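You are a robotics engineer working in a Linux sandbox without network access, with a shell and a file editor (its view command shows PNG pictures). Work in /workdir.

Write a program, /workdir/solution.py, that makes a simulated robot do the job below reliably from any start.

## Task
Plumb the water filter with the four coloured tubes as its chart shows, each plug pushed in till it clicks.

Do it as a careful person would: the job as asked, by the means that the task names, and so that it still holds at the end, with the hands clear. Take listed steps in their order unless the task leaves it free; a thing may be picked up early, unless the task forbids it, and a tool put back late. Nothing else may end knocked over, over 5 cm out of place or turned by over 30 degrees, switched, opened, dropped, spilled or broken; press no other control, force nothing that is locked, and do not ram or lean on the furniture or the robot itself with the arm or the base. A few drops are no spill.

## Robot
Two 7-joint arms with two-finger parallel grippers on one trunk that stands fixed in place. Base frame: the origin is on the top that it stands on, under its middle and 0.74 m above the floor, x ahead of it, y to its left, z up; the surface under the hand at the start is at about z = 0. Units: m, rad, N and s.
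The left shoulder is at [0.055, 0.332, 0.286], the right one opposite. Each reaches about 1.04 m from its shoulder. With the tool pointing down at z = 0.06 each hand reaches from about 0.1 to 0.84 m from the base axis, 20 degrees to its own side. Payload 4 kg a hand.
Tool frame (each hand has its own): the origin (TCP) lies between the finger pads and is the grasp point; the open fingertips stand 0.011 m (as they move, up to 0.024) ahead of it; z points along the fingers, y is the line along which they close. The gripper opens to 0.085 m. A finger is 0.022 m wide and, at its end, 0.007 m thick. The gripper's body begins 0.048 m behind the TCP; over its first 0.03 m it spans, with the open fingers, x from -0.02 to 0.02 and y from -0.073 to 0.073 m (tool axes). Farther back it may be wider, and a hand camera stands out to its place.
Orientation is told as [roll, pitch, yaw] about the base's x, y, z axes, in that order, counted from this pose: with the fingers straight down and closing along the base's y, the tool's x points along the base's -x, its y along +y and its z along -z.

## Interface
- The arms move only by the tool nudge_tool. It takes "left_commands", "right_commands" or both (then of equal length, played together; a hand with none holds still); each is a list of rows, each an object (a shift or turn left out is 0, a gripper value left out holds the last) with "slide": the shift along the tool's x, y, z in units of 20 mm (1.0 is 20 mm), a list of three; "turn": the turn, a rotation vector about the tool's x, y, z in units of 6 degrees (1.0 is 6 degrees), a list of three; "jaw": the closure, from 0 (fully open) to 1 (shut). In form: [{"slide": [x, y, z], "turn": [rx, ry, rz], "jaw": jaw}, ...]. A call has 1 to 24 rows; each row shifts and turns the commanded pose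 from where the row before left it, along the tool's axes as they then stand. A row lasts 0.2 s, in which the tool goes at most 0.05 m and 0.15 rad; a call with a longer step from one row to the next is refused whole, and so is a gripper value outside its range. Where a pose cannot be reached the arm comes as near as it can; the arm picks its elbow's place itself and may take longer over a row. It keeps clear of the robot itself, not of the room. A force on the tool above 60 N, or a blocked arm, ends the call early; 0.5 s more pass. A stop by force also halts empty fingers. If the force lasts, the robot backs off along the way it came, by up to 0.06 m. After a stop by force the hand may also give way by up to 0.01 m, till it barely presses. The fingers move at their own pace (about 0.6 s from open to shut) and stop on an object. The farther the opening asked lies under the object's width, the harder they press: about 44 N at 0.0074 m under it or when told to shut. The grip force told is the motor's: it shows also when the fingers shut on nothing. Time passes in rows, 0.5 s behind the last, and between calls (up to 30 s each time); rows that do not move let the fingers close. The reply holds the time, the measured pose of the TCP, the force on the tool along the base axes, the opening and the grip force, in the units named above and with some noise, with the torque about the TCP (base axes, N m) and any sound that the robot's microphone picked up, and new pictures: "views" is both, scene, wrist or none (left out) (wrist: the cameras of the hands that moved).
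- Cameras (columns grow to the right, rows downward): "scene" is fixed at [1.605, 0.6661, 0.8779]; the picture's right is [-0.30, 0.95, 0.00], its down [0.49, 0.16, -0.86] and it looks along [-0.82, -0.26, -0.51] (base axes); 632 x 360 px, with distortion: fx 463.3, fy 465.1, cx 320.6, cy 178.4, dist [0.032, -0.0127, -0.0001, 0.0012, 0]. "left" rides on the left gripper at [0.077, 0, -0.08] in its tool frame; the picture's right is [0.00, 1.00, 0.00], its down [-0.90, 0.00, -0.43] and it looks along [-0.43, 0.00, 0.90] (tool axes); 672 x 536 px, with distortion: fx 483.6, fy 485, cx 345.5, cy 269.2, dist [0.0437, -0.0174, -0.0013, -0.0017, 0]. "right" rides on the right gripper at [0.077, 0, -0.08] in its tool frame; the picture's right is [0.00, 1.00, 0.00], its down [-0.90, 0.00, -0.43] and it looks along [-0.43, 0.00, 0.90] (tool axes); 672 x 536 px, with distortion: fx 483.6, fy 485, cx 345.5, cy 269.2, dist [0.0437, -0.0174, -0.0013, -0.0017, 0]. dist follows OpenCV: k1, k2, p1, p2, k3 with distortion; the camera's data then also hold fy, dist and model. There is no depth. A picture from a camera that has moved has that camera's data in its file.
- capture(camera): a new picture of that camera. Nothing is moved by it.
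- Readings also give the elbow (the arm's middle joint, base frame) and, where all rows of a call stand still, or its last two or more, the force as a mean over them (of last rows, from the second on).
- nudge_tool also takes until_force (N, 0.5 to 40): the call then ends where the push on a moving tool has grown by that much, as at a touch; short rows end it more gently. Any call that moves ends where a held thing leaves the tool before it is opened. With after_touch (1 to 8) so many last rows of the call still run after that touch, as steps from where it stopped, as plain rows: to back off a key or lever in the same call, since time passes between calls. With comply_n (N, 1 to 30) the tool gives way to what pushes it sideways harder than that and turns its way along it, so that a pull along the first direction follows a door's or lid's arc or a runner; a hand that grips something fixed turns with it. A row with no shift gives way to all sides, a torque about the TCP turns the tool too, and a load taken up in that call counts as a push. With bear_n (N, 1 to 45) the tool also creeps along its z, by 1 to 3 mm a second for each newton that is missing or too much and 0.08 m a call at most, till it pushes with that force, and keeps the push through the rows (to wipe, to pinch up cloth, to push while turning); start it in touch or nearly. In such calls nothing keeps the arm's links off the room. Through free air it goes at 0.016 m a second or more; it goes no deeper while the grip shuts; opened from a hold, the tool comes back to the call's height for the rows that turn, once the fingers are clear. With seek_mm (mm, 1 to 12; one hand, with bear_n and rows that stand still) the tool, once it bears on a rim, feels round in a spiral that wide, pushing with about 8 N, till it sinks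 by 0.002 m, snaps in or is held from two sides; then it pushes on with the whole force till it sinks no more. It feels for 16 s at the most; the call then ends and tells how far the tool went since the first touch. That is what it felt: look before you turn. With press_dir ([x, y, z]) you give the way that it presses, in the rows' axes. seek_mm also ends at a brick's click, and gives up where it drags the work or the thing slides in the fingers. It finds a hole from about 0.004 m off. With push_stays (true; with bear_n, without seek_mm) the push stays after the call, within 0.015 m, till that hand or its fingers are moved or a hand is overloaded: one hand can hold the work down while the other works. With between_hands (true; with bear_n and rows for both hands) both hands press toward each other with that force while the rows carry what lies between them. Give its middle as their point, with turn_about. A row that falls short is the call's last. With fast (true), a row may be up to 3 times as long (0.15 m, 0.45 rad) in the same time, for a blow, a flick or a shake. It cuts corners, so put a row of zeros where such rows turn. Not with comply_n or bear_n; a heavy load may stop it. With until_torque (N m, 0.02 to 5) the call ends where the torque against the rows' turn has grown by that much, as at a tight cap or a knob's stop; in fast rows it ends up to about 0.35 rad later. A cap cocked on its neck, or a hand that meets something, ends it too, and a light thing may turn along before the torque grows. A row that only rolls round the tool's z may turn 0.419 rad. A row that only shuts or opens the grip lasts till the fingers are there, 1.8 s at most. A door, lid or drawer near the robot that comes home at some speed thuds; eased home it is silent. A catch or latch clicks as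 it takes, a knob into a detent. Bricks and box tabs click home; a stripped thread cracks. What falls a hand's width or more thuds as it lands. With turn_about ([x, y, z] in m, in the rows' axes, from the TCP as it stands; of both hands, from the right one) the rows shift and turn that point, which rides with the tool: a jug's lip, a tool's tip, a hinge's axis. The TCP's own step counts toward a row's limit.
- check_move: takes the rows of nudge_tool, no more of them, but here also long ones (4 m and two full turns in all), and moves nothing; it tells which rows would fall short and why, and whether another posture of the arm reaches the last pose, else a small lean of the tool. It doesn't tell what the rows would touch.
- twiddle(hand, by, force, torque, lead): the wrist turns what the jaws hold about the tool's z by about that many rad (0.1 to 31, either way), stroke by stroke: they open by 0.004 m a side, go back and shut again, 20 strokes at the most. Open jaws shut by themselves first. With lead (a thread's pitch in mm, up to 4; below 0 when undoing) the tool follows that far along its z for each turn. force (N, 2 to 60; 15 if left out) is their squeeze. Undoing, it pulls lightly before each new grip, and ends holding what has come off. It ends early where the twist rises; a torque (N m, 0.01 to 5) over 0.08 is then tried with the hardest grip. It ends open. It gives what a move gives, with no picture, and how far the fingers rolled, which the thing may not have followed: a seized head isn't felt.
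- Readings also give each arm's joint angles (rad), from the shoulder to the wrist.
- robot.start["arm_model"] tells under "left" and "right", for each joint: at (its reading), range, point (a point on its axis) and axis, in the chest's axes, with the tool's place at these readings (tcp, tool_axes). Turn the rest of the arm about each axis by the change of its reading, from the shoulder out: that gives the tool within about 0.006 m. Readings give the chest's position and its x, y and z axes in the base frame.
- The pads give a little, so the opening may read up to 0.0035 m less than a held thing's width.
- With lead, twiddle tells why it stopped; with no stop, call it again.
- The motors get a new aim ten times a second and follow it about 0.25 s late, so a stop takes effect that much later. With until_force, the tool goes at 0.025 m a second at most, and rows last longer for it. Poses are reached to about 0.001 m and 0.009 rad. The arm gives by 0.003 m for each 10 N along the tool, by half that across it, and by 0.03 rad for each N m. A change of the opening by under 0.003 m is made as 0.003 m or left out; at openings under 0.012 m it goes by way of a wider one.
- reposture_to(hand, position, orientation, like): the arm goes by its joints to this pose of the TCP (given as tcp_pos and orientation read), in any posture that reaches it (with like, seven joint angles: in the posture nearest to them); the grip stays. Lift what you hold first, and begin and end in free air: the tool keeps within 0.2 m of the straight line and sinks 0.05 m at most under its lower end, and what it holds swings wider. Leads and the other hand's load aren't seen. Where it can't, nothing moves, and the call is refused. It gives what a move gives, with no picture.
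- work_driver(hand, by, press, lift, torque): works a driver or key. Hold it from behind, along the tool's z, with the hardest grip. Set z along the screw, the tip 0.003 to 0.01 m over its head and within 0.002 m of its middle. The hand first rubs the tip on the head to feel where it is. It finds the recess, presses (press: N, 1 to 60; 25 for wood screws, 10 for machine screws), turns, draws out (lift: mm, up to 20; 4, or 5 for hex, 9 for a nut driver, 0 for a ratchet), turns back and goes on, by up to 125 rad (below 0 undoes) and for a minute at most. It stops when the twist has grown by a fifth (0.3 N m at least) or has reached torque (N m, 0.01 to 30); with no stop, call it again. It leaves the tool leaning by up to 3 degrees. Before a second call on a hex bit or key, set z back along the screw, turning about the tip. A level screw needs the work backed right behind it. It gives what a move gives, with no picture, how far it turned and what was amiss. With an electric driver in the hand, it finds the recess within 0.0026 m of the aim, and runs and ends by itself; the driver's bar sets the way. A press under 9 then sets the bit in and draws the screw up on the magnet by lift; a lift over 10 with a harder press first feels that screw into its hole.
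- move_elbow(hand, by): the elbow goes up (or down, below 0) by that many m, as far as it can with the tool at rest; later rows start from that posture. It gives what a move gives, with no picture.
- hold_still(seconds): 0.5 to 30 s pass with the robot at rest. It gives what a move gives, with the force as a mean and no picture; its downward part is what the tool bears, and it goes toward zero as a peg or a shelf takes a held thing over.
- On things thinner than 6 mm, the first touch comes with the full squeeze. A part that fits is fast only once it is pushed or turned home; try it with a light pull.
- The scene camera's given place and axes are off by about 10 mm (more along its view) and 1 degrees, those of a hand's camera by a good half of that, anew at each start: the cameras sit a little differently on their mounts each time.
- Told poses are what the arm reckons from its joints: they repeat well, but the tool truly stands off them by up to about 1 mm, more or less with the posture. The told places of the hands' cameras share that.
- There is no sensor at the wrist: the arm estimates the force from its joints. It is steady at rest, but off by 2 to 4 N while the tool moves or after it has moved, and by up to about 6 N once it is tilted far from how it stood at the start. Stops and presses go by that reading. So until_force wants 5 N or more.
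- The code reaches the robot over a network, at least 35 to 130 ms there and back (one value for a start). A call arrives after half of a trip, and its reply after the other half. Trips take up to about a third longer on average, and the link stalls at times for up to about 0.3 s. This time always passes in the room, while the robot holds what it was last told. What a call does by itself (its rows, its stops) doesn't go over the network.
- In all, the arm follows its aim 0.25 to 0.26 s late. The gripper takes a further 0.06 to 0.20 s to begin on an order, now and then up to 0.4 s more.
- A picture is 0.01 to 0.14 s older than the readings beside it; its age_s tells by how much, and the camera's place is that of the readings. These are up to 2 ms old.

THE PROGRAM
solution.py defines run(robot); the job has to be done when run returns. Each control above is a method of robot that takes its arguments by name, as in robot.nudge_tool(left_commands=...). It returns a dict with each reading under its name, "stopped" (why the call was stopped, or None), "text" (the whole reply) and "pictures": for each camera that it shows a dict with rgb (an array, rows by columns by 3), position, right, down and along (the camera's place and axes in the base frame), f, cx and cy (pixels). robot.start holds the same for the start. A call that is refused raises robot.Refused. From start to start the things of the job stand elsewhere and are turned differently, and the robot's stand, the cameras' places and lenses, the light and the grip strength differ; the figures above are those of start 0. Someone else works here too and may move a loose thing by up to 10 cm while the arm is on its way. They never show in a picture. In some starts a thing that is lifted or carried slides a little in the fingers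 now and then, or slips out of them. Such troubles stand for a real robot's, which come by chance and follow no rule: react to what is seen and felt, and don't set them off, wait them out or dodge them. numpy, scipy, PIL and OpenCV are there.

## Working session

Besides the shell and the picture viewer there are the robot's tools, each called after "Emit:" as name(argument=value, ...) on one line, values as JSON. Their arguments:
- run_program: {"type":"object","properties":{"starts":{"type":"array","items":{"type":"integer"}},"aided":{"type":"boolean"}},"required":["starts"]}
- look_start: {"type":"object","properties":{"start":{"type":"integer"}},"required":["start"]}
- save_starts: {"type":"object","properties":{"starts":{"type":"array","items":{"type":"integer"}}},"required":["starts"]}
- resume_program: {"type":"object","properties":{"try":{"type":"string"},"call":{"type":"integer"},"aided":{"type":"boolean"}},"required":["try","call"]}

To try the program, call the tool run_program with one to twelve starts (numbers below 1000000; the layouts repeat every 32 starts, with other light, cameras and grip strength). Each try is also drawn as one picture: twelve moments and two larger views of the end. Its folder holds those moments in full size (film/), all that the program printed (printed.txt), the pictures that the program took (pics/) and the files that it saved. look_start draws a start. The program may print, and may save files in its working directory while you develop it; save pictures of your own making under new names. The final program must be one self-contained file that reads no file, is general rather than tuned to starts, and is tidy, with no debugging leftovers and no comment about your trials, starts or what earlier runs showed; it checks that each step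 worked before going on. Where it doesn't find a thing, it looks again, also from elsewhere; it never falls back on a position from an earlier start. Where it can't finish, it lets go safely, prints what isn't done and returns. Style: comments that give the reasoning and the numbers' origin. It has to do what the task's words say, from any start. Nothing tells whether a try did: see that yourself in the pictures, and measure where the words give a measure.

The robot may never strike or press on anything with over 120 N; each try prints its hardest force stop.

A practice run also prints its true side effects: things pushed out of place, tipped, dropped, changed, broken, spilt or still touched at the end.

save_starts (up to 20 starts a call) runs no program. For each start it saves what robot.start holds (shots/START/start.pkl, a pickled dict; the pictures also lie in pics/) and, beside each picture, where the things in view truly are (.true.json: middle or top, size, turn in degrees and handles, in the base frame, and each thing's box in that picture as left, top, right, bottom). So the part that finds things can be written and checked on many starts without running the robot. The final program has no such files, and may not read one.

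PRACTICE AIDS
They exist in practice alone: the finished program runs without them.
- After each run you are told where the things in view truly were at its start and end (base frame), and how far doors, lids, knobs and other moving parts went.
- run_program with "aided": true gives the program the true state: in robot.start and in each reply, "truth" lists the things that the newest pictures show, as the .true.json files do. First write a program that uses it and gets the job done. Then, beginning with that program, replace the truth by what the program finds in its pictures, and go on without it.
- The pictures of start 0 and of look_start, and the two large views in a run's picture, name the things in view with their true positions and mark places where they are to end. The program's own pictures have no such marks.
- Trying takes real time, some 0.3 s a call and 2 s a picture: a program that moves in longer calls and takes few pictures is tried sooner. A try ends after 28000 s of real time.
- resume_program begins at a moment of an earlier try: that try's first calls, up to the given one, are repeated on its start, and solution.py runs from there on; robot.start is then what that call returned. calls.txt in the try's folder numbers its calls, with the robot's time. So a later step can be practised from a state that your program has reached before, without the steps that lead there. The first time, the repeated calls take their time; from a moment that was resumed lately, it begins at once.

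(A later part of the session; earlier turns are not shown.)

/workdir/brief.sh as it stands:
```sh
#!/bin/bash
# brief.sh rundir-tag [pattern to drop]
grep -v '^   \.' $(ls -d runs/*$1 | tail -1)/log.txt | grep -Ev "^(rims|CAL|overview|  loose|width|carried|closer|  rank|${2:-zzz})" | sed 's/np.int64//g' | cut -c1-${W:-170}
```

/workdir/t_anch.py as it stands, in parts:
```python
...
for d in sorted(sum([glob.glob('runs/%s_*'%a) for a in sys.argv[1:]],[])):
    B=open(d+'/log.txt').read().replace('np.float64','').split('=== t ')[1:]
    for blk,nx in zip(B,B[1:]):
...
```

```bash
cd /workdir && cat src/g_hand.py
```

```text
# ---------------------------------------------------------------- taking hold

TILT = 20                 # keeps the hand off the canisters and the spout while a level plug goes in
PLUG_SIZE, TUBE_SIZE = 0.016, 0.006
TRAVEL = 0.07             # fingertips at this height pass over the plugs that are in
ROLLS = (0, 7, -7, 14, -14, 21, -21)


def raised(pose, height):
    """The pose moved straight up or down till the fingertips are at this height."""
    return pose[0] + (height - pose[0][2] - FINGERTIP * pose[1][2, 2]) * Z, pose[1]


def drawn_back(pose):
    """The pose drawn back along the fingers till their tips are at travelling height, by 4 cm at least."""
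    far = (raised(pose, TRAVEL)[0][2] - pose[0][2]) / -pose[1][2, 2]
    return pose[0] - max(far, 0.04) * pose[1][:, 2], pose[1]


class Grip:
    """A way to take a plug or a tube from above, with the fingers 8 mm wider than it. Their tips reach
    past its axis by sink, or as far as keeps their corners 1 mm off the table. They stay behind its
    middle by back: 2 mm keep them off the face when a plug is home. The cost says how much a plainer
    grip is preferred, in metres of gap."""

    def __init__(self, thing, size=PLUG_SIZE, tilt=TILT, roll=0.0, aside=0.0, back=0.002, sink=0.006, flip=False):
        self.thing, self.size, self.opening, self.lean = thing, size, size + 0.008, (tilt, roll, flip)
        level = axes_along(thing.axes[:, 0])
        axes = level @ hand_axes(tilt, roll, 0 if flip else 180)
        middle = thing.middle - back * level[:, 0] + aside * axes[:, 1]
        corner = 0.011 * abs(axes[2, 0]) + (self.opening / 2 + 0.007) * abs(axes[2, 1])
        drop = min(sink, middle[2] - corner - 0.001)
        self.sink, self.lowest = drop / -axes[2, 2], middle[2] - drop - corner
        self.bite = drop + 0.007 * abs(axes[2, 0])        # the lower end of tilted pads reaches deeper
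        self.pose = middle + (self.sink - FINGERTIP) * axes[:, 2], axes
        self.cost = 0.00005 * abs(roll) + 0.3 * abs(aside) + 0.2 * abs(back) - 0.2 * self.bite - 0.6 * min(self.bite, 0.003)

    def gap(self, points, own):
        """The least room that the fingers have on their way down, leaving out a few stray points. A finger
        is 7 mm thick at its end and 12 mm a little higher; only the thing's own colour may lie between them."""
        x, y, z = ((points - self.pose[0]) @ self.pose[1]).T
        x, y = np.abs(x), np.abs(y) - self.opening / 2
        outer = 0.007 + np.clip(0.4 * (FINGERTIP - z), 0, 0.005)
        gaps = np.max([x - 0.011, y - outer, z - FINGERTIP, np.where(own, -y, -1.0)], axis=0)
        if self.lowest > TUBE_SIZE - 0.0005:
            # The tips pass over tubes on the table, though the cloud shows these up to 12 mm high.
            gaps = gaps[points[:, 2] > 0.012]
        corners = self.pose[0] + [(a, b, FINGERTIP) for a in (-0.011, 0.011) for b in (-0.02, 0.02)] @ self.pose[1].T
        return min(np.sort(np.r_[gaps, np.ones(6)])[5], corners[:, 0].min() + 0.002)


def plug_grips(plug):
    """Grips that can take a plug into its socket."""
    grips = [Grip(plug, PLUG_SIZE, TILT, roll, aside, back, sink) for roll in ROLLS
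             for aside in (0.0, 0.0015, -0.0015) for back in (0.002, 0.005) for sink in (0.006, 0.002, -0.0016)]
    return [grip for grip in grips if grip.bite > 0.0004]


def handles(arm, scene, plug, skip):
    """Grips that can move a plug: on itself or on its tube, the nearer the better, from either side.
    For far ones the hand has to lean along the face, toward the shoulder. skip rules out the plug
    and so many places behind it."""
    def leans(thing):
        inward = np.sign(arm.joint_points[1, 1] - thing.middle[1]) * axes_along(thing.axes[:, 0])[1, :2] * (-1, 1)
        return [(sign * tilt, sign * roll, sign < 0) for sign in (1, -1)
                for tilt, roll in ((0, 0), (18, 0), (-18, 0), (0, 12), (0, -12), *np.outer((18, 26, 34, 42), inward).round())]

    grips = [Grip(plug, PLUG_SIZE, tilt, roll, 0.0, back, sink, flip) for tilt, roll, flip in leans(plug)
             for back in (0.0, 0.007, -0.007) for sink in (0.004, 0.001) if plug.match > 0.8 and not skip]
    for number, place in enumerate(scene.trace(plug)[skip:skip + 40]):
        place.middle[2] = max(place.middle[2] - 0.004, TUBE_SIZE / 2)      # the cloud is fat on top
        for tilt, roll, flip in leans(place):
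            grips.append(Grip(place, TUBE_SIZE, tilt, roll, back=0.0, flip=flip))
            grips[-1].cost += 0.0005 + 0.00015 * number + 0.00004 * abs(tilt)
    for grip in grips:
        grip.cost += 0.001 * (grip.pose[1][0, 0] < 0.2)
    return [grip for grip in grips if grip.bite > -0.0012]


def best_grip(arm, scene, grips):
    """The grip within the arm's reach that has the best gap (3 mm is plenty) for its cost, and that gap."""
    rated = []
    for thing, group in itertools.groupby(grips, lambda grip: grip.thing):
        near = np.linalg.norm(scene.points[:, :2] - thing.middle[:2], axis=1) < 0.06
        points, last = scene.points[near], scene.views[-1]
        # A point that the latest view shows in the thing's colour is part of it or lies under it.
        own = (scene.colours[near] == thing.colour) | (last.sample(last.tints[0], points)[:, thing.colour] > 0.5)
        stems = scene.stems[np.linalg.norm(scene.stems - thing.middle, axis=1) < 0.06]
        points, own = np.vstack([points, stems]), np.r_[own, np.ones(len(stems), bool)]
        rated += [(grip, grip.gap(points, own)) for grip in group if arm.may_reach(grip.pose)]

    def worth_of(grip, gap):
        return min(gap, 0.003, 3 * gap) - grip.cost

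    best, best_worth, rooms = (None, -1.0), -1.0, {}
    for grip, gap in sorted(rated, key=lambda r: -worth_of(*r)):
        if worth_of(grip, gap) < best_worth or len(rooms) > 150:
            break
        if (grip.thing, grip.lean) not in rooms:
            rooms[grip.thing, grip.lean] = arm.room_at(grip.pose, drawn_back(grip.pose))
        room = rooms[grip.thing, grip.lean]
        worth = worth_of(grip, gap) - 0.2 * max(0.0, 0.015 - room)
        if room > 0.003 and worth > best_worth:
            best, best_worth = (grip, gap), worth
    return best


def hover(arm, grip):
    """Goes over a grip with the fingers ready, and gives the view from there."""
    arm.open_to(grip.opening)
    arm.move(drawn_back(grip.pose), [grip.pose])
    return arm.look()


def take(arm, grip):
    """Goes down to a grip and shuts the fingers, unless they have landed on something."""
    if abs(arm.width - grip.opening) > 0.003:
        arm.open_to(grip.opening)
    arm.move(drawn_back(grip.pose), [grip.pose])
    if arm.rehearse(arm.joints, [grip.pose]) < -0.005:
        raise Trouble("no clear way for the arm")
    arm.slide(grip.pose, 0.005, until_force=8)
    short = (grip.pose[0] - arm.pose[0]) @ grip.pose[1][:, 2]
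    log("down short %.1f" % (1000 * short), arm.force)
    if short > max(grip.sink, 0.0) + 0.002:
        raise Trouble("the fingers landed on something")
    arm.open_to(0.0)
    log("width", arm.width)
    if not -0.003 < arm.width - grip.size < 0.0013:
        raise Trouble("the fingers missed")
    arm.holding = True


def let_go(arm):
    """Opens the fingers and draws them back. A bent tube springs round and would wedge in a narrow opening."""
    arm.open_to(0.034 if arm.holding else min(arm.width + 0.008, FULL_OPENING))
    arm.holding = False
    arm.prepare([drawn_back(arm.aim)])
    arm.slide(drawn_back(arm.aim), 0.015)


def set_down(arm):
    """Lowers what is held till it rests, clear of the face, and takes the fingers out from among the tubes."""
    if arm.holding:
        arm.slide((arm.aim[0] + max(0.0, 0.08 - arm.aim[0][0]) * X, arm.aim[1]), 0.005, until_force=8)
        arm.slide(raised(arm.aim, 0.009), 0.005, until_force=6)
    if arm.holding or arm.aim[0][2] < raised(arm.aim, TRAVEL - 0.005)[0][2]:
        let_go(arm)


# ---------------------------------------------------------------- freeing a plug

def over(values, limit):
    return np.maximum(values - limit, 0.0)


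def shortened(vectors, length):
    return vectors * over(1, length / (np.linalg.norm(vectors, axis=1, keepdims=True) + 1e-6))


def free_place(arm, scene, step, grip):
    """Where to take a grip so that the plug comes to lie in the open, within reach and toward the face:
    the hand's pose, and whether the fingers can get there along the table. Costs are in metres of way.
    The more tries have been in vain, the farther the plug has to go."""
    plug, handle, tries = step.plug, grip.thing.middle, step.tries
    riding = cKDTree([p[:2] for p in (plug.at(TIP * X), plug.middle, *(place.middle for place in scene.trace(plug)[:22]))])
    stays = (scene.colours != plug.colour) | (riding.query(scene.points[:, :2])[0] > 0.018)
    others = cKDTree(np.vstack([np.unique(scene.points[stays, :2], axis=0), (9.0, 9.0)]))

    def clearance(points):
        return np.minimum(others.query(points[..., :2])[0], points[..., 0] + 0.02).min(axis=-1)

    def way_is_free(start, ways, width):
        """Whether a thing can slide these ways without coming closer to a tube than it is."""
        least = clearance(start + ways[:, None] * np.linspace(0.1, 1, 19)[:, None])
        return least > min(width / 2 + 0.009, clearance(start[None]) - 0.003)

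    shifts = np.mgrid[-0.14:0.141:0.01, -0.2:0.201:0.01, 0:1].reshape(3, -1).T
    hand_slides = way_is_free(handle, shifts, grip.size)
    hand_cost = np.linalg.norm(shifts, axis=1) + 8 * over(0.022, clearance((handle + shifts)[:, None]))
    # A loop that lies over the tube rises with it, so that fingers inside it cannot leave it.
    for loop in step.above:
        depth = scene.depth_in(loop.colour, handle)
        hand_cost += 30 * (depth > 0) * over(min(depth, 0.02), scene.depth_in(loop.colour, handle + shifts))
    # The plug follows a pull in full, but across the tube it lags: by 45 mm at 150 mm from the grip,
    # and like a beam's end with the cube of that length. Let go, the tube takes back some 15 mm and
    # most of the hand's turn; but the plug turns by 3 rad for each metre that it goes sideways.
    lever = plug.middle - handle
    lag, (along, left) = 0.045 * (np.linalg.norm(lever) / 0.15) ** 3, axes_along(plug.axes[:, 0] * (1, 1, 0)).T[:2]
    options = []
    for angle in np.radians(np.arange(-45, 46, 15)):
        moved = shifts + turn(angle * Z) @ lever - lever
        pulled = np.outer(moved @ along, along)
        moved = shortened(pulled + shortened(moved - pulled, lag), 0.015)
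        middle, yaw = plug.middle + moved, plug.yaw + angle / 3 + 3 * moved @ left
        back = np.outer(np.cos(yaw), X) + np.outer(np.sin(yaw), Y)
        body = middle[:, None] + back[:, None] * np.array([[-0.02], [0.0], [0.02]])
        slides = hand_slides & way_is_free(plug.middle, moved, PLUG_SIZE)
        wrist = middle + (FINGERTIP - HAND_BALLS[0, 2]) * (np.sin(np.radians(TILT)) * back + np.cos(np.radians(TILT)) * Z)
        # Beyond 1.5 rad of yaw the last joint may be at its limit.
        astray = (np.linalg.norm(middle[:, :2] - np.clip(middle[:, :2], (0.05, -0.24), (0.2, 0.15)), axis=1)
                  + over(np.linalg.norm(wrist - arm.joint_points[1], axis=1), 0.69) + 0.1 * over(np.abs(yaw), 1.5))
        cost = (hand_cost + 0.04 * ~slides + 0.04 * abs(angle) + 0.1 * over(np.abs(yaw), 0.9) + 4 * astray + step.drawback(middle, yaw)
                + 8 * over(0.03 + 0.002 * tries, clearance(body)) + 8 * over(0.02 + 0.015 * tries, np.linalg.norm(moved, axis=1)))
        spin = turn(angle * Z)
        poses = [(handle + shift + spin @ (grip.pose[0] - handle), spin @ grip.pose[1]) for shift in shifts]
        options += itertools.islice(((cost[n], poses[n], slides[n], middle[n]) for n in np.argsort(cost) if arm.may_reach(poses[n])), 60)
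    for cost, pose, slides, middle in sorted(options, key=lambda option: option[0]):
        if arm.room_at(pose, drawn_back(pose)) > 0.005:
            log("free place", 1000 * (pose[0] - grip.pose[0]), np.degrees(turn_vector(pose[1] @ grip.pose[1].T)), "cost %.3f" % cost, slides, "to", 1000 * middle)
            return pose, slides
    raise Trouble("no free place for the plug")


def free_plug(arm, scene, step):
    """Brings a plug that the fingers cannot get at into the open."""
    grip, gap = best_grip(arm, scene, handles(arm, scene, step.plug, step.skip))
    if grip is not None:
        scene.add(hover(arm, grip))
        grip, gap = best_grip(arm, scene, [*handles(arm, scene, step.plug, step.skip), grip])
    if grip is None or gap < -0.004:
        raise Trouble("no room for the fingers on the tube")
    log("handle", grip.thing, grip.size, grip.lean, "sink %.1f gap %.1f" % (1000 * grip.sink, 1000 * gap))
    (place, axes), along_table = free_place(arm, scene, step, grip)
    take(arm, grip)
    place += arm.aim[0] - grip.pose[0]    # the fingers may have stopped a little short
    for pose in arm.aim, (place, axes):
        arm.move((pose[0] + 0.003 * Z, pose[1]) if along_table else raised(pose, TRAVEL - 0.01), step=0.01, until_force=9)
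    arm.slide((place + 0.001 * Z, axes), 0.005, until_force=6)
    let_go(arm)


# ---------------------------------------------------------------- plugging in

STAND_OFF = 0.015         # from here the camera sees past the stem to its socket
DEPTH = TIP - HOME        # how deep the stem is in once it has clicked
# How the hand rocks a plug that jams under the push, as (metres lower, degrees of pitch).
# The tilted pads push a little above the axis, so it mostly wants its body lower.
ROCKING = [(0.001, 0), (0.004, 1), (0.006, 3), (0.0, 0), (-0.003, -3)]


class Held:
    """A plug in the hand, kept in the tool's axes."""

    def __init__(self, plug, pose):
        self.colour = plug.colour
        self.middle, self.axes = pose[1].T @ (plug.middle - pose[0]), pose[1].T @ plug.axes

    def plug(self, pose):
        return Plug(self.colour, pose[0] + pose[1] @ self.middle, pose[1] @ self.axes)

    def pose_for(self, tip, roll):
        """The hand's pose that points the plug at the face with its tip at a place."""
        axes = hand_axes(TILT, roll)
        axes = Rotation.align_vectors([-X], [axes @ self.axes[:, 0]])[0].as_matrix() @ axes
        return tip - axes @ (self.middle + TIP * self.axes[:, 0]), axes


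def take_plug(arm, grip):
    take(arm, grip)
    # The pads centre the plug and turn it till two flats lie against them.
    held = Held(grip.thing, arm.pose)
    along = unit(held.axes[:, 0] * (1, 0, 1))
    held.middle, held.axes = held.middle * (1, 0, 1), np.c_[along, Y, np.cross(along, Y)]
    return held


def over_socket(home):
    return raised((home[0] + 0.045 * X, home[1]), TRAVEL)


def socket_roll(arm, held, socket):
    """The least roll of the hand at which the arm has good room at a socket, else the roomiest."""
    rooms = {}
    for roll in (*ROLLS, 30, -30):
        home = held.pose_for(SOCKETS[socket] - DEPTH * X, roll)
        rooms[roll] = arm.room_at(home, over_socket(home))
        if rooms[roll] > 0.012:
            break
    if max(rooms.values()) < 0.002:
        raise Trouble("the socket is out of reach")
    return max(rooms, key=rooms.get)


def push_home(arm, mouth):
    """Pushes the plug, whose stem is in its socket, till it clicks; tells whether it did. The arm and
    the pads give about 1 mm for each 1.5 N."""
    position, axes = arm.pose[0], arm.aim[1]
    ahead = 0.0
    arm.heard.clear()

    def push(lower, pitch):
        nonlocal ahead
        ahead = min(ahead + np.clip((24 - arm.force[0]) / 1500, -0.002, 0.004), 0.042)
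        spin = turn(np.radians(pitch) * Y)
        stopped = arm.slide((mouth + spin @ (position - mouth) - ahead * X - lower * Z, spin @ axes), 0.004)
        return stopped or any("snap" in sound for sound in arm.heard)

    ended = False
    while not ended and arm.force[0] < 19 and ahead < 0.04:
        ended = push(*ROCKING[0])
    for rock in ROCKING[1:]:
        ended = ended or push(*rock)
    log("push", arm.heard, "ahead %.1f" % (1000 * ahead), arm.force)
    arm.slide(arm.pose, 0.005)
    return any("snap" in sound for sound in arm.heard)


def find_hole(arm, held, socket, roll):
    """Looks at the plug in the hand and at its socket, and moves the stem in till it bears. Gives the
    socket's mouth as the arm reckons it, or None if the stem is not in."""
    view = arm.look()
    seen = fit_edges(view, held.plug(arm.pose), np.array([0.0025, 0.0008, 0.002]), np.array([0.02, 0.08, 0.02]))
    mouth = SOCKETS[socket] + socket_shift(view)
    log("before", held.plug(arm.pose), "seen", seen, "shift", 1000 * (mouth - SOCKETS[socket]))
    held = Held(seen, arm.pose)

    def depth():
        return mouth[0] - held.plug(arm.pose).at(TIP * X)[0]

    arm.slide(held.pose_for(mouth + 0.005 * X, roll), 0.004, until_force=7)
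    arm.slide(held.pose_for(mouth - 0.013 * X, roll), 0.003, until_force=7)
    log("touch", "depth %.1f" % (1000 * depth()), 1000 * (held.plug(arm.pose).at(TIP * X) - mouth), arm.force)
    if depth() < 0.004:
        tip = held.middle + TIP * held.axes[:, 0]
        arm.play([{}, {}], bear_n=10, seek_mm=4, press_dir=(arm.aim[1].T @ -X).tolist(), turn_about=tip.tolist())
        arm.aim = arm.pose
        log("SEEK", "depth %.1f" % (1000 * depth()), 1000 * (held.plug(arm.pose).at(TIP * X) - mouth))
    return mouth if depth() > 0.004 else None


def plug_in(arm, grip, socket, woven):
    """Takes a plug to its socket and pushes it in; tells whether it clicked. woven says that its tube
    runs under a loop that the plug has to be lifted out of."""
    roll = socket_roll(arm, Held(grip.thing, Grip(grip.thing).pose), socket)
    held = take_plug(arm, grip)
    before, home = (held.pose_for(SOCKETS[socket] + out * X, roll) for out in (STAND_OFF, -DEPTH))
    # A tube that snags must not be torn from its plug, nor pull another plug out, which takes over 10 N.
    arm.move(drawn_back(arm.aim), step=0.01, until_force=9)
    above = over_socket(home)
    corner = above[0] + (arm.aim[0][1] - above[0][1]) * Y, above[1]
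    if woven and arm.room_at(corner) > 0.01:
        # The loop rises with the tube and would catch on the fingers, but near the face it is held down.
        arm.move(corner, [above], 0.01, until_force=9)
    arm.move(above, [before, home], 0.015, until_force=9)
    for _ in range(2):
        arm.move(before, [home], 0.01, until_force=9)
        log("carried", "roll", roll, arm.force, arm.width)
        if arm.width < 0.0145:
            raise Trouble("the plug slipped out of the fingers")
        mouth = find_hole(arm, held, socket, roll)
        if mouth is not None:
            clicked = push_home(arm, mouth)
            let_go(arm)
            # A fresh grip takes the strain off a plug that has jammed.
            return clicked or press_home(arm, held.colour, socket)
        arm.slide((arm.aim[0] + 0.008 * X, arm.aim[1]), 0.004)
    raise Trouble("the stem did not find its socket")


def stands_out(view, colour, socket):
    """The plug in a socket as a near view shows it, and how far it stands out from home."""
    shift = socket_shift(view)
    guess = plug_at_socket(colour, socket, 0.003)
    guess.middle += shift
    plug = fit_plug([view], guess, np.array([0.005, 0.0007, 0.0004]), np.array([0.3, 0.02, 0.02]))
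    log("seated", plug, 1000 * shift)
    return plug, plug.middle[0] - shift[0] - HOME


def press_home(arm, colour, socket):
    """Sees to a plug that is in its socket but perhaps not home; tells whether it is home now. One that
    has not clicked stands out by 4 mm or more; one that has can be drawn out by 2 mm of play."""
    plug = plug_at_socket(colour, socket, 0.003)
    roll = socket_roll(arm, Held(plug, Grip(plug).pose), socket)
    plug, out = stands_out(hover(arm, Grip(plug, roll=roll)), colour, socket)
    if plug.match < 0.8:
        raise Trouble("the plug is not in its socket")
    if out < 0.0014:
        return True
    take_plug(arm, Grip(plug, roll=roll))
    clicked = push_home(arm, plug.at((HOME + out) * X))
    let_go(arm)
    return clicked or out < 0.003
```

```bash
cd /workdir && cat src/b_locate.py src/c_sockets.py src/d_plugs.py src/z_try.py
```

```text
# ---------------------------------------------------------------- finding the filter roughly

# Coloured patches as (middle, ways to white next to it, log colour against that white, weight).
LABELS = [((-0.017, y, 0.152), [(0, 0, 0.055), (0, 0, -0.045)], colour, 2.0) for y, colour in
          ((-0.12, (-1.0, -1.0, -1.0)), (0.0, (-0.12, -0.5, -1.2)), (0.12, (-1.0, -0.25, -0.25)))]
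SWATCHES = [((CHART_X, -0.177, z), [(0, -0.026, 0)], colour, 1.0) for z, colour in
            ((0.323, (-0.2, -1.6, -1.6)), (0.299, (0.0, -0.15, -1.8)),
             (0.275, (-1.6, -0.4, -1.1)), (0.251, (-1.6, -0.85, 0.0)))]
SPOTS = ([(s, [(0, 0.02, 0), (0, -0.02, 0), (0, 0, 0.017)], (-1.0, -1.0, -1.0), 0.7) for s in SOCKETS]
         + [(d, [(0, 0.014, 0), (0, -0.014, 0)], (-1.0, -1.0, -1.0), 0.4) for d in DOTS])


def patch_score(view, image, poses, patches):
    """How well the patches show at each pose (x, y, z, yaw) of the filter. A hidden patch only
    fails to add its share, so an arm in front of the filter does no harm."""
    cos, sin = np.cos(poses[:, 3]), np.sin(poses[:, 3])

    def colour_at(p):
        placed = poses[:, :3] + np.c_[cos * p[0] - sin * p[1], sin * p[0] + cos * p[1], np.full(len(poses), p[2])]
        return view.sample(image, placed)

    shade_counts_half = np.eye(3) - 0.5 / 3
    total = 0
    for middle, ways, colour, weight in patches:
        expected = shade_counts_half @ colour
        inner = colour_at(middle)
        shares = []
        for way in ways:
            seen = np.nan_to_num(inner - colour_at(np.add(middle, way))) @ shade_counts_half
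            size = np.linalg.norm(seen, axis=1) + 1e-6
            strength = np.tanh(2.5 * size / np.linalg.norm(expected))
            shares.append(strength * np.clip((seen @ unit(expected) / size - 0.6) / 0.35, 0, 1))
        total = total + weight * np.min(shares, axis=0)
    facing = (view.position[0] - poses[:, 0]) * cos + (view.position[1] - poses[:, 1]) * sin > 0.05
    return total * facing


def refine_place(view, image, pose):
    """A shrinking random search round a pose of the filter; gives the best pose and its score."""
    random = np.random.default_rng(0)
    for spread, count in ((1.0, 5000), (0.4, 1500), (0.15, 500)):
        trials = np.vstack([pose, pose + spread * random.normal(size=(count, 4)) * (0.015, 0.015, 0.012, 0.1)])
        scores = patch_score(view, image, trials, LABELS + SWATCHES + SPOTS)
        pose = trials[scores.argmax()]
    return pose, scores.max()


def locate_filter(picture):
    """The filter's frame to a few centimetres, or None. A grid over everything within reach is tried
    on the big labels, then its best places are refined on all marks. The height is left free by
    3 cm, since a camera's axes may be a degree off. Half of the marks' weight must show."""
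    view = View(picture)
    grid = np.stack(np.meshgrid(np.arange(0.1, 1.0, 0.02), np.arange(-0.9, 0.9, 0.02), (-0.025, 0, 0.025),
                                np.radians(np.arange(0, 360, 8))), -1).reshape(-1, 4)
    scores = patch_score(view, log_colour(view.rgb, 1.5), grid, LABELS)
    image = log_colour(view.rgb, 0.7)
    found = []
    for _ in range(25):
        pose = grid[scores.argmax()]
        scores[np.abs((grid - pose) / (0.035, 0.035, 0.03, 0.2)).max(axis=1) < 1] = 0
        found.append(refine_place(view, image, pose))
    pose, score = max(found, key=lambda f: f[1])
    return Frame(*pose[[0, 1, 3]]) if score > 9.5 else None


# ---------------------------------------------------------------- sockets and calibration

def rim_pixels(view, shade, socket, reach, least):
    """Pixels on the rim of a socket's disc, sought within reach of where it should be; None unless
    that share (least) of the rim shows. shade is the picture's log brightness."""
    angles = np.linspace(0, 2 * np.pi, 60, endpoint=False)
    spokes = np.outer(np.cos(angles), Y) + np.outer(np.sin(angles), Z)
    steps = np.arange(-reach, reach + 1e-6, 0.0007)
    centres = socket + np.array([y * Y + z * Z for y in steps for z in steps])
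    inner, outer = (view.sample(shade, centres[:, None] + (DISC_RADIUS + d) * spokes) for d in (-0.0013, 0.0013))
    centre = centres[np.clip(np.nan_to_num(outer - inner), 0, 0.4).sum(axis=1).argmax()]

    radii = DISC_RADIUS + np.linspace(-0.0025, 0.0025, 51)
    profile = np.exp(np.nan_to_num(view.sample(shade, centre + radii[:, None, None] * spokes)))
    dark, light = profile[:8].mean(axis=0), profile[-8:].mean(axis=0)
    # The rim lies where the brightness is half way from the disc's to the face's.
    rim = radii[-1] - 0.005 * np.clip((profile - dark) / np.maximum(light - dark, 1e-3), 0, 1).mean(axis=0)
    good = (light > 1.3 * dark) & (dark > 5) & (np.abs(rim - DISC_RADIUS) < 0.0012)
    if good.mean() < least:
        return None
    terms = np.c_[spokes[:, 1:], np.ones(len(angles))]
    circle = least_squares(lambda c: (terms @ c - rim)[good], (0, 0, DISC_RADIUS), loss="cauchy", f_scale=0.0002).x
    good &= np.abs(terms @ circle - rim) < 0.0005
    return view.project(centre + rim[good, None] * spokes[good]) if good.mean() >= least else None


def find_rims(view, reach, least):
    """The rims in a view as (socket number, rays in the camera's axes) for each socket that shows."""
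    shade = np.log(cv2.GaussianBlur(view.rgb.astype(np.float32).mean(axis=2), (0, 0), 0.6) + 2)
    rims = []
    for number, socket in enumerate(SOCKETS):
        pixels = rim_pixels(view, shade, socket, reach, least)
        if pixels is not None:
            rims.append((number, np.array([view.ray(p) for p in pixels]) @ view.axes))
    return rims


def rim_errors(position, axes, rims):
    """By how many mm the rays miss their rims on the face."""
    errors = []
    for number, rays in rims:
        rays = rays @ axes.T
        hits = position - rays * (position[0] / rays[:, :1])
        errors.append(1000 * (np.linalg.norm(hits - SOCKETS[number], axis=1) - DISC_RADIUS))
    return np.concatenate(errors)


def socket_shift(view):
    """Where the sockets are in a view against where they should be: the arm stands off its reckoning
    by up to a millimetre, and differently in each posture."""
    rims = find_rims(view, 0.003, 0.4)
    if not rims:
        return np.zeros(3)
    return least_squares(lambda s: np.r_[0.5 * rim_errors(view.position - s / 1000, view.axes, rims), s],
                         np.zeros(3)).x / 1000


def finger_column(view, point):
    """The picture's column about which the fingers are symmetric, in the rows of a point between them."""
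    column, row = view.project(point).astype(int)
    slopes = np.diff(log_colour(view.rgb, 1.0)[row - 12:row + 12].mean(axis=2), axis=1)
    mirrored = sum(np.convolve(slope, slope) for slope in slopes)[2 * column - 120:2 * column + 120]
    return column - 60 + (mirrored.argmin() + 1) / 2


def calibrate(sightings, frame):
    """The filter's frame, the camera's mount and the typical miss (mm) that explain sightings from
    several sides: (picture, rims, a point between the fingers in the base frame, its column).
    The mount is held near nought by its stated scatter: 6 mm, more along the view, and 0.6 degrees."""
    def errors(numbers):
        placed, mount = Frame(*numbers[:3]), numbers[3:]
        parts = [mount / (0.006, 0.006, 0.012, 0.01, 0.01, 0.01)]
        for picture, rims, point, column in sightings:
            view = View(picture, placed, mount)
            # The points of one rim err together, so that they count as a few only.
            parts += [0.5 * rim_errors(view.position, view.axes, rims), view.project(placed.from_base(point))[:1] - column]
        return np.concatenate(parts)

    fit = least_squares(errors, np.r_[frame.numbers, np.zeros(6)], x_scale=0.01, loss="soft_l1", f_scale=0.5)
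    return Frame(*fit.x[:3]), fit.x[3:], 2 * np.median(np.abs(fit.fun))


# ---------------------------------------------------------------- plugs in pictures

# A plug along its axis, from the middle of its eight-sided body: (from, to, radius there, radius there).
BODY = (-0.012, 0.012, 0.00866, 0.00866)
COLLAR = (-0.020, -0.012, 0.005, 0.006)
TUBE_END = (-0.028, -0.020, 0.003, 0.003)
TIP, STEM_RADIUS = 0.029, 0.00315       # the white stem
LYING = 0.008                           # the axis' height on the table: half the body's 16 mm across flats
FACING = turn(np.pi * Z)                # the axes of a plug that points at the face
TABLE = np.mgrid[0.01:0.27:0.005, -0.28:0.34:0.005, 0:1].reshape(3, -1).T


def ramp(values, low, high):
    return np.clip((values - low) / (high - low), 0, 1)


def tint_maps(view):
    """How surely each pixel shows each tube's colour, and how surely white; NaN behind the fingers.
    Log colour ratios are taken against the table's, which cancels light and cast; each ramp is
    centred half way from the table to its colour."""
    image = log_colour(view.rgb, 0.8)
    image[view.blind > 0] = np.nan
    table = view.sample(image, TABLE)
    image -= np.nanmedian(table if np.isfinite(table).sum() > 100 else image.reshape(-1, 3), axis=0)
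    redder, less_blue = image[..., 0] - image[..., 1], image[..., 1] - image[..., 2]
    colours = np.dstack([ramp(redder, 0.2, 0.5),
                         ramp(less_blue - 1.5 * redder + 0.3 * image.mean(axis=2), 0.25, 0.55) * ramp(redder, -0.42, -0.25),
                         ramp(-redder, 0.25, 0.5) * ramp(less_blue - redder, 0.15, 0.45),
                         ramp(-less_blue, 0.45, 0.7)])
    return colours, ramp(-redder - less_blue, 0.2, 0.35) * (1 - colours.max(axis=2))


def own_and_others(view, colour):
    """Where a tube's colour shows, and where other tubes do, which may hide it."""
    colours = view.tints[0]
    return np.ascontiguousarray(colours[..., colour]), np.delete(colours, colour, axis=2).max(axis=2)


def mean_seen(samples):
    """The mean over the views (the first axis) that see each place."""
    return np.nansum(samples, axis=0) / np.maximum(np.isfinite(samples).sum(axis=0), 1)


class Plug:
    """A plug: the number of its colour, the middle of its body, and axes with x toward its tip."""

    def __init__(self, colour, middle, axes, match=0.0):
        self.colour, self.middle, self.axes, self.match = colour, middle, axes, match

    def at(self, local):
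        return self.middle + np.asarray(local) @ self.axes.T

    @property
    def yaw(self):
        """The hand's yaw that goes with the plug; nought when it points at the face."""
        return np.arctan2(-self.axes[1, 0], -self.axes[0, 0])


def axes_along(way):
    """Axes with x along a way and y level."""
    across = unit(np.cross(Z, way))
    return np.c_[unit(way), across, np.cross(unit(way), across)]


def spots(along, across):
    return np.array([(a, side * b, 0) for a in along for b in across for side in (1, -1)]) / 1000


def match_plugs(views, colour, places):
    """The level plugs of a colour that show at some places, best match first. A plug is a wide patch
    of colour with its tube behind it and its stem ahead; what another tube hides counts half."""
    headings = np.array([turn(a * Z) for a in np.radians(np.arange(0, 360, 7.5))])
    own, others = zip(*[own_and_others(view, colour) for view in views])
    shown = [a + 0.5 * b for a, b in zip(own, others)]
    stem = [view.tints[1] + 0.5 * b for view, b in zip(views, others)]

    def share(images, pattern):
        points = places[:, None, None] + pattern @ headings.transpose(0, 2, 1)
        return mean_seen([view.sample(image, points) for view, image in zip(views, images)]).mean(axis=-1)

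    beside = np.vstack([spots((18, 23), (0, 5)), spots((-20, -26), (8,)), spots((-8, 8), (12,))])
    match = (0.4 * share(shown, spots((-10, -5, 0, 5, 10), (2, 6.5))) + 0.25 * share(shown, spots((-16, -22, -28), (1,)))
             + 0.35 * share(stem, spots((19, 22, 25), (1,))) - 0.5 * share(own, beside))
    # One view alone tells no height; then the table is the likeliest.
    match -= 0.5 * np.abs(places[:, 2:] - LYING)
    found = []
    while match.size and match.max() > 0.55:
        place, heading = np.unravel_index(match.argmax(), match.shape)
        found.append(Plug(colour, places[place], headings[heading], match.max()))
        match[np.linalg.norm((places - places[place]) * (1, 1, 0.5), axis=1) < 0.015] = 0
    return found


def outside(view, plug, part, pixels):
    """By how many pixels these lie outside the outline of a part of a plug."""
    angles = (np.arange(8) + 0.5) * np.pi / 4 if part is BODY else np.arange(16) * np.pi / 8
    corners = np.vstack([np.c_[np.full(len(angles), end), radius * np.cos(angles), radius * np.sin(angles)]
                         for end, radius in zip(part[:2], part[2:])])
    sides = ConvexHull(view.project(plug.at(corners)), qhull_options="QJ").equations
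    return (pixels @ sides[:, :2].T + sides[:, 2]).max(axis=1)


def outline_band(view, plug, soft):
    """The pixels round a plug's outline, on a grid of 0.6 mm: how much of its colour each shows, how
    far it counts, and the blur in pixels. soft is that blur in mm."""
    scale = view.focal[0] / np.linalg.norm(plug.middle - view.position) / 1000
    blur = soft * scale + 1
    pixels = view.project(plug.middle) + scale * np.mgrid[-30:30:0.6, -30:30:0.6].reshape(2, -1).T
    edge = np.minimum(outside(view, plug, BODY, pixels), outside(view, plug, COLLAR, pixels))
    # Where the tube leaves the plug its course is unknown, so only a short piece of it counts.
    onward = outside(view, plug, (-0.05, -0.03, 0.005, 0.004), pixels)
    pixels = pixels[(np.abs(edge) < 2 * blur + scale) & ((onward > 0) | (edge < 0))]
    own, others = own_and_others(view, plug.colour)
    seen = read_pixels(cv2.GaussianBlur(np.nan_to_num(own), (0, 0), blur / 2.5), pixels)
    return pixels, np.nan_to_num(seen), np.nan_to_num(1 - read_pixels(others, pixels)), blur


def fit_plug(views, guess, shift, spin):
    """Lays the plug's outline over its colour in some views. shift (m) and spin (rad) are how far it may
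    be from the guess along and about the guess's axes. A seventh number widens the outline by some
    pixels, as colours bleed. The match is the share of the outline that fits in the worst view."""
    def placed(numbers):
        return Plug(guess.colour, guess.at(numbers[:3] * shift), guess.axes @ turn(numbers[3:6] * spin))

    def misfits(numbers):
        plug = placed(numbers)
        for view, (pixels, seen, weight, blur) in zip(views, bands):
            edge = np.min([outside(view, plug, part, pixels) for part in (BODY, COLLAR, TUBE_END)], axis=0)
            yield weight * (ramp(0.5 * numbers[6] - edge, -blur, blur) - seen)

    def errors(numbers):
        # Neighbouring pixels err together: the 0.6 makes a whole outline count as four edges good to 0.3 mm.
        misfit = np.concatenate(list(misfits(numbers)))
        return np.r_[0.6 * misfit / (1 + (misfit / 0.4) ** 2) ** 0.25, numbers]

    numbers = np.zeros(7)
    for soft in (1.5, 0.4):
        bands = [outline_band(view, placed(numbers), soft) for view in views]
        numbers = least_squares(errors, numbers, ftol=1e-3, max_nfev=20).x
    plug = placed(numbers)
    plug.match = min((np.mean(np.abs(misfit[band[2] > 0.5]) < 0.4) for misfit, band in zip(misfits(numbers), bands)
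                      if np.sum(band[2] > 0.5) > 300), default=0.0)
    return plug


def plug_edges():
    """Short pieces (both ends) of a plug's edges that show from behind and above, between the fingers."""
    def corner(along, radius, degrees):
        return np.array([along, radius * np.cos(np.radians(degrees)), radius * np.sin(np.radians(degrees))])

    back, front, radius = BODY[:3]
    edges = [(corner(front, radius, a), corner(front, radius, a + 45)) for a in (22.5, 67.5, 112.5)]
    edges += [(corner(back, radius, a), corner(back, radius, a + 45)) for a in (22.5, 67.5, 112.5, 202.5, 292.5)]
    edges += [(corner(back, radius, a), corner(front, radius, a)) for a in (67.5, 112.5)]
    edges += [(corner(TIP, STEM_RADIUS, a), corner(TIP, STEM_RADIUS, a + 30)) for a in (45, 75, 105)]
    return np.array([(a + share * (b - a), a + (share + 0.01) * (b - a))
                     for a, b in edges for share in np.arange(0.15, 0.9, 0.14)])


def fit_edges(view, guess, shift, spin):
    """Like fit_plug, for a plug in the hand: the fingers hide its outline there, but its facets show.
    A shrinking random search lays their edges on steps of colour; the match is the mean step."""
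    image = log_colour(view.rgb, 0.9)
    pieces = plug_edges()
    along = np.diff(view.project(guess.at(pieces)), axis=1)[:, 0]
    across = 1.3 * along[:, ::-1] * (1, -1) / np.linalg.norm(along, axis=1, keepdims=True)
    random, best = np.random.default_rng(0), np.zeros(6)
    for spread, count in ((1.0, 4000), (0.4, 1200), (0.15, 600), (0.06, 300)):
        trials = np.vstack([best, best + spread * random.normal(size=(count, 6))])
        turned = pieces[:, 0] @ Rotation.from_rotvec(trials[:, 3:] * spin).as_matrix().transpose(0, 2, 1)
        pixels = view.project(guess.at(turned + trials[:, None, :3] * shift))
        steps = np.linalg.norm(read_pixels(image, pixels + across) - read_pixels(image, pixels - across), axis=2)
        scores = np.sqrt(np.nan_to_num(steps)).mean(axis=1) - 0.004 * (trials ** 2).sum(axis=1)
        best = trials[scores.argmax()]
    return Plug(guess.colour, guess.at(best[:3] * shift), guess.axes @ turn(best[3:] * spin), scores.max())


# ---------------------------------------------------------------- the tubes in space

CELL = np.array([0.0015, 0.0015, 0.003])
HOME = 0.0105                           # how far before the face the middle of a plug is once it has clicked


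def plug_at_socket(colour, socket, out=0.0):
    return Plug(colour, SOCKETS[socket] + (HOME + out) * X, FACING)


class Scene:
    """The tubes before the face as a cloud of coloured points: of a grid over the table, those points
    stay that show a tube in every view that sees them, and mostly the same one."""

    def __init__(self, views):
        self.views = []
        self.stems = np.empty((0, 3))     # they are white, so that they have to be added plug by plug
        self.points = np.mgrid[0.002:0.34:CELL[0], -0.40:0.36:CELL[1], 0.002:0.066:CELL[2]].reshape(3, -1).T
        self.add(*views)

    def add(self, *views):
        for view in views:
            self.views.append(view)
            self.points = self.points[~(view.sample(view.tints[0].max(axis=2), self.points) < 0.5)]
        seen = np.array([view.sample(view.tints[0], self.points) for view in self.views])
        shares = mean_seen(seen)
        # What only one view sees is taken to lie on the table; else things beside the filter would show here.
        kept = (shares.max(axis=1) > 0.55) & ((np.isfinite(seen[..., 0]).sum(axis=0) > 1) | (self.points[:, 2] < 0.015))
        self.points, self.colours = self.points[kept], shares[kept].argmax(axis=1)

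    def add_stem(self, plug):
        """Fills a plug's stem with points, which reach as high over it as the cloud does over a tube."""
        stem = np.mgrid[BODY[1]:TIP:0.002, -0.003:0.0031:0.002, -0.003:0.006:0.002].reshape(3, -1).T
        self.stems = np.vstack([self.stems, plug.at(stem)])

    def cloud(self, colour):
        return cKDTree(self.points[self.colours == colour])

    def shows_in(self, socket, colours, unseen):
        """Whether these colours cover the place of a plug in a socket, however deep that is in.
        unseen is the answer if no view shows that place."""
        body = SOCKETS[socket] + spots((14, 17, 20), (2, 5))
        seen = np.array([view.sample(view.tints[0], body)[:, colours].max(axis=1) for view in self.views])
        return mean_seen(seen).mean() > 0.6 if np.isfinite(seen).any(axis=0).all() else unseen

    def rough_plugs(self, colour, plugged):
        """The plugs of a colour but for those in some sockets, best match first. A plug's body fills
        a ball of 8 mm, which a tube does by half at most."""
        cloud = self.cloud(colour)
        filled = cloud.query_ball_point(cloud.data, 0.008, return_length=True) * CELL.prod() / (4.19 * 0.008 ** 3)
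        places = cloud.data[(filled > 0.6) & (cloud.data[:, 2] < 0.055)]
        for socket in plugged:
            places = places[np.linalg.norm((places - SOCKETS[socket]) * (0.6, 1, 0.7), axis=1) > 0.025]
        return match_plugs(self.views, colour, places[::len(places) // 1500 + 1])

    def views_of(self, plug):
        """The two views nearest to a plug among those that show it."""
        shown = [view for view in self.views if np.isfinite(view.sample(view.tints[1], plug.at(spots((-20, 12), (8,))))).all()]
        return sorted(shown, key=lambda view: np.linalg.norm(view.position - plug.middle))[:2]

    def trace(self, plug):
        """Places on a plug's tube, 6 mm apart and told like plugs, as far as it can be followed. Where
        another tube hides it, it is taken to go straight on."""
        cloud = self.cloud(plug.colour)
        path, way, hidden = [plug.at(COLLAR[0] * X)], -plug.axes[:, 0], 0
        while hidden < 5 and len(path) < 70:
            ahead = path[-1] + 0.006 * way
            near = cloud.data[cloud.query_ball_point(ahead, 0.007)]
            hidden = hidden + 1 if len(near) < 8 else 0
            if not hidden:
                off = near.mean(axis=0) - ahead
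                ahead += off - (off @ way) * way
            way = unit(way + unit(ahead - path[-1]) * (1, 1, 0.5))
            path.append(ahead)
        path = path[:len(path) - hidden]
        return [Plug(plug.colour, here, axes_along(before - after)) for before, here, after in zip(path, path[2:], path[4:])]

    def under(self, plug, colour):
        """The numbers of the places on a plug's tube where the top of the cloud has another tube's colour."""
        columns = cKDTree(self.points[:, :2])
        numbers = []
        for number, place in enumerate(self.trace(plug)):
            column = sorted(columns.query_ball_point(place.middle[:2], 0.003), key=lambda n: -self.points[n, 2])
            if np.sum(self.colours[column[:12]] == colour) > 8:
                numbers.append(number)
        return numbers

    def depth_in(self, colour, places):
        """How deep some places lie in the loop of a tube, seen from above."""
        sides = ConvexHull(self.cloud(colour).data[:, :2]).equations
        return -(places[..., :2] @ sides[:, :2].T + sides[:, 2]).max(axis=-1)

    def cuts(self, colour, places, goal):
        """How deep the straight ways from some places to a goal cut into the loop of a tube."""
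        return self.depth_in(colour, goal + np.linspace(0, 1, 15)[:, None, None] * (places - goal)).max(axis=0)




def log(*things):
    def show(t):
        if isinstance(t, Plug):
            return "<%s %.1f %.1f %.1f yaw %.1f pitch %.1f m%.2f>" % (COLOURS[t.colour][0], *(1000 * t.middle), np.degrees(t.yaw), np.degrees(np.arcsin(t.axes[2, 0])), t.match)
        if isinstance(t, np.ndarray):
            return str((t.round(4) if np.abs(t).max() < 0.05 else t.round(2)).tolist())
        return str(t)[:160]
    with open("log.txt", "a") as f:
        f.write(" ".join(show(t) for t in things) + "\n")


def spy():
    import pickle
    note, look, play, reposture = Arm.call, Arm.look, Arm.play, Arm.reposture
    state = {"n": 0, "what": ""}

    def noting(arm, control, **k):
        out = note(arm, control, **k)
        reply = arm.reading
        state["n"] += 1
        p, A = arm.pose
        log("   .", state["n"], "t%.0f" % reply["clock"], state["what"], "p", (1000 * p).round(1).tolist(), "off", (1000 * (p - arm.aim[0])).round(1).tolist(),
            np.degrees(turn_vector(A @ arm.aim[1].T)).round(1).tolist(), "F", arm.force.round(1).tolist(), "w", arm.width, "q", arm.joints.round(2).tolist(), "room %.3f" % arm.room(arm.joints),
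            *[l[:90] for l in reply["text"].splitlines() if l.startswith("heard")], ("STOP " + out[:100]) if out else "")
        return out

    def looking(arm):
        view = look(arm)
        state["n"] += 1
        log("   . %d LOOK" % state["n"])
        pickle.dump(({k: v for k, v in view.picture.items() if k != "rgb"}, arm.frame.numbers, arm.mount, arm.pose, arm.width), open("look%03d.pkl" % state["n"], "wb"))
        return view

    def playing(arm, rows, **o):
        state["what"] = "rows%d%s" % (len(rows), ",".join(o))
        return play(arm, rows, **o)

    def reposturing(arm, *a):
        state["what"] = "repost"
        return reposture(arm, *a)
    Arm.call, Arm.look, Arm.play, Arm.reposture = noting, looking, playing, reposturing


real_run = run


def run(robot):
    import traceback
    spy()
    try:
        real_run(robot)
    except Exception as e:
        open("log.txt", "a").write(traceback.format_exc())
        print("CRASH", repr(e)[:100])
```

```bash
cd /workdir && ./brief.sh 034_start152 'before|down short|touch|push|seated|$' | sed 's/np.float64//g; s/filled {.*//' | cut -c1-190 | head -90; cat t_dec.py
```

```text
=== t 59.2 filled set() home 
next <b 44.3 -45.9 6.7 yaw 19.2 pitch 1.5 m0.98> 7
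grip (20, 0, False) sink 3.4 gap 4.2 
=== t 118.0 
next <b 74.5 -3.2 7.6 yaw 44.1 pitch -3.2 m1.00> 6
grip (20, 0, False) sink 3.4 gap 3.2 
=== t 175.2 
next <y 99.3 -185.7 8.2 yaw -24.0 pitch -1.2 m1.00> 4
grip (20, 0, False) sink 3.5 gap 3.7 
=== t 236.1 
next <y 97.7 -154.0 10.3 yaw 49.0 pitch 1.5 m0.98> 1
grip (20, 0, False) sink 3.5 gap 3.2 
=== t 287.2 
next <r 122.2 175.5 17.1 yaw -70.8 pitch -0.1 m1.00> 0
TRAP blue [56, 57, 58]
handle <r 164.7 191.5 3.0 yaw 125.6 pitch 5.8 m0.00> 0.006 ((15.0), (10.0), True) sink -2.2 gap -1.1
free place [-35.43, -29.02, 0.0] [-0.0, -0.0, 45.0] cost 0.566 False to [111.23, 135.1, 17.13]
TROUBLE the fingers landed on something
=== t 318.5 
next <r 124.2 177.4 17.1 yaw -72.7 pitch -2.7 m0.99> 0
TRAP blue [55, 56, 57, 64]
handle <r 172.0 185.5 3.6 yaw 124.6 pitch -1.8 m0.00> 0.006 (18, 0, True) sink -1.1 gap -1.9
free place [-37.14, -26.64, 0.0] [-0.0, 0.0, 30.0] cost 0.678 False to [103.37, 138.32, 17.15]
TROUBLE the fingers landed on something
TROUBLE the table could not be looked at
TROUBLE the table could not be looked at
TROUBLE the table could not be looked at
TROUBLE the table could not be looked at
=== t 430.5 
next <r 161.5 190.5 5.1 yaw -99.0 pitch -1.6 m0.95> 0
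TRAP blue [3, 4, 5, 6]
handle <r 148.4 117.7 3.0 yaw -100.8 pitch -0.4 m0.00> 0.006 (0, 0, True) sink 1.9 gap 3.9
free place [9.88, -110.03, 0.0] [0.0, -0.0, 45.0] cost 0.193 True to [126.17, 81.9, 5.08]
=== t 469.9 
next <r 117.9 69.6 8.7 yaw -65.6 pitch 4.2 m0.81> 0
TROUBLE the plug has moved
=== t 494.4 
next <r 119.2 67.1 12.2 yaw -69.6 pitch 3.9 m0.77> 0
TROUBLE the plug has moved
=== t 519.6 
next <r 116.7 69.7 5.8 yaw -64.0 pitch 5.4 m0.82> 0
handle <r 151.4 18.2 3.0 yaw -56.7 pitch 0.7 m0.00> 0.006 (0, 0, False) sink 1.9 gap 3.2
free place [-49.91, -99.9, 0.0] [0.0, 0.0, 30.0] cost 0.175 False to [55.81, -40.03, 5.85]
=== t 566.0 
next <g 83.4 187.8 8.8 yaw 20.2 pitch -6.7 m0.99> 2
TRAP blue [0, 1, 2, 3, 4]
handle <g 241.3 279.5 3.0 yaw 91.8 pitch 5.7 m0.00> 0.006 ((34.0), (1.0), True) sink -3.9 gap -1.0
free place [-36.58, -159.55, 0.0] [-0.0, 0.0, 15.0] cost 0.219 False to [49.1, 80.72, 8.78]
=== t 620.6 
next <g 30.6 89.7 9.1 yaw 30.6 pitch -1.9 m1.00> 5
grip (20, 7, False) sink 0.8 gap 2.2 
=== t 669.8 
next <g 111.4 -15.4 8.3 yaw 39.7 pitch -1.6 m1.00> 2
FREE gap -3.4
handle <g 112.2 -15.8 8.0 yaw 40.1 pitch 0.0 m1.00> 0.016 (-18, 0, False) sink 3.8 gap 1.6
free place [-27.35, -91.85, 0.0] [0.0, 0.0, 30.0] cost 0.349 False to [86.9, -91.59, 7.99]
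=== t 716.4 
next <g 45.8 -75.6 7.8 yaw 37.3 pitch -2.1 m1.00> 2
grip (20, 0, False) sink 6.2 gap 2.5 
=== t 766.4 
next <r 92.3 -29.4 8.5 yaw -43.0 pitch -5.1 m1.00> 0
grip (20, 0, False) sink 6.1 gap 3.6 woven
SEEK depth 13.0 [-12.96, -0.08, -0.6]
=== t 822.5 
next <r 178.0 -18.5 16.9 yaw -123.5 pitch -2.2 m0.99> 3
FREE gap -0.1
handle <r 178.2 -18.4 17.2 yaw -123.5 pitch -1.2 m0.91> 0.016 (-18, 0, True) sink 4.2 gap 3.8
free place [-50.96, 100.19, 0.0] [0.0, 0.0, 45.0] cost 0.313 True to [134.91, 68.14, 17.17]
=== t 882.1 
next <r 186.0 48.2 8.8 yaw -114.7 pitch -4.2 m0.99> 3
grip (20, -14, False) sink 1.0 gap 3.8 
=== t 937.7 
=== t 983.4 
=== t 1007.7 
# offline decisions on a saved round: python t_dec.py TAG t ...
from rounds import *
import fake
exec(open('src/z_try.py').read().split('def spy')[0].replace('''    with open("log.txt", "a") as f:\n        f.write(''','    (str(things[:1]).count("  loose") or not things) or print(('). replace(' + "\\n")','))'),fake.__dict__)
class Done(Exception): pass
def setup(tag,t):
    d=rundir(tag); _,ns,after=min(rounds(d),key=lambda r:abs(r[0]-float(t))); vs=[getview(d,n) for n in ns]
    r=Fake(int(tag.split('start')[-1])%32); r.st['text']=''; r.st['stopped']=None; r.frame=vs[0].frame
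    arms=[Arm(r,x) for x in('left','right')]; [a.set_frame(r.frame) for a in arms]; arm=get_ready(arms); arm.doubt=0
    return d,arm,Scene(vs),[getview(d,n) for n in after]
def stop(*a): raise Done()
if __name__=='__main__':
  tag=None
  for t in sys.argv[1:]:
    if 'start' in t: tag=t; continue
    t,_,rr=t.partition(':')
    d,arm,sc,after=setup(tag,t); t0=time.time(); tubes=tubes_for(sc)
    for x in tubes: x.rounds=int(rr or 0)
    tube,plug,socket=next_step(arm,sc,tubes); print('==>',tag,t,P(plug),socket,'%.1f s'%(time.time()-t0))
    fake.look_closer=lambda a,s,p,g:p; fake.hover=lambda a,g:(after or sc.views)[0]; fake.take=stop; fake.plug_in=stop
    try: fetch(arm,sc,Step(sc,tubes,tube,plug,socket))
    except Done: pass
    except Trouble as e: print('TROUBLE',e)
    print('%.1f s'%(time.time()-t0))
```

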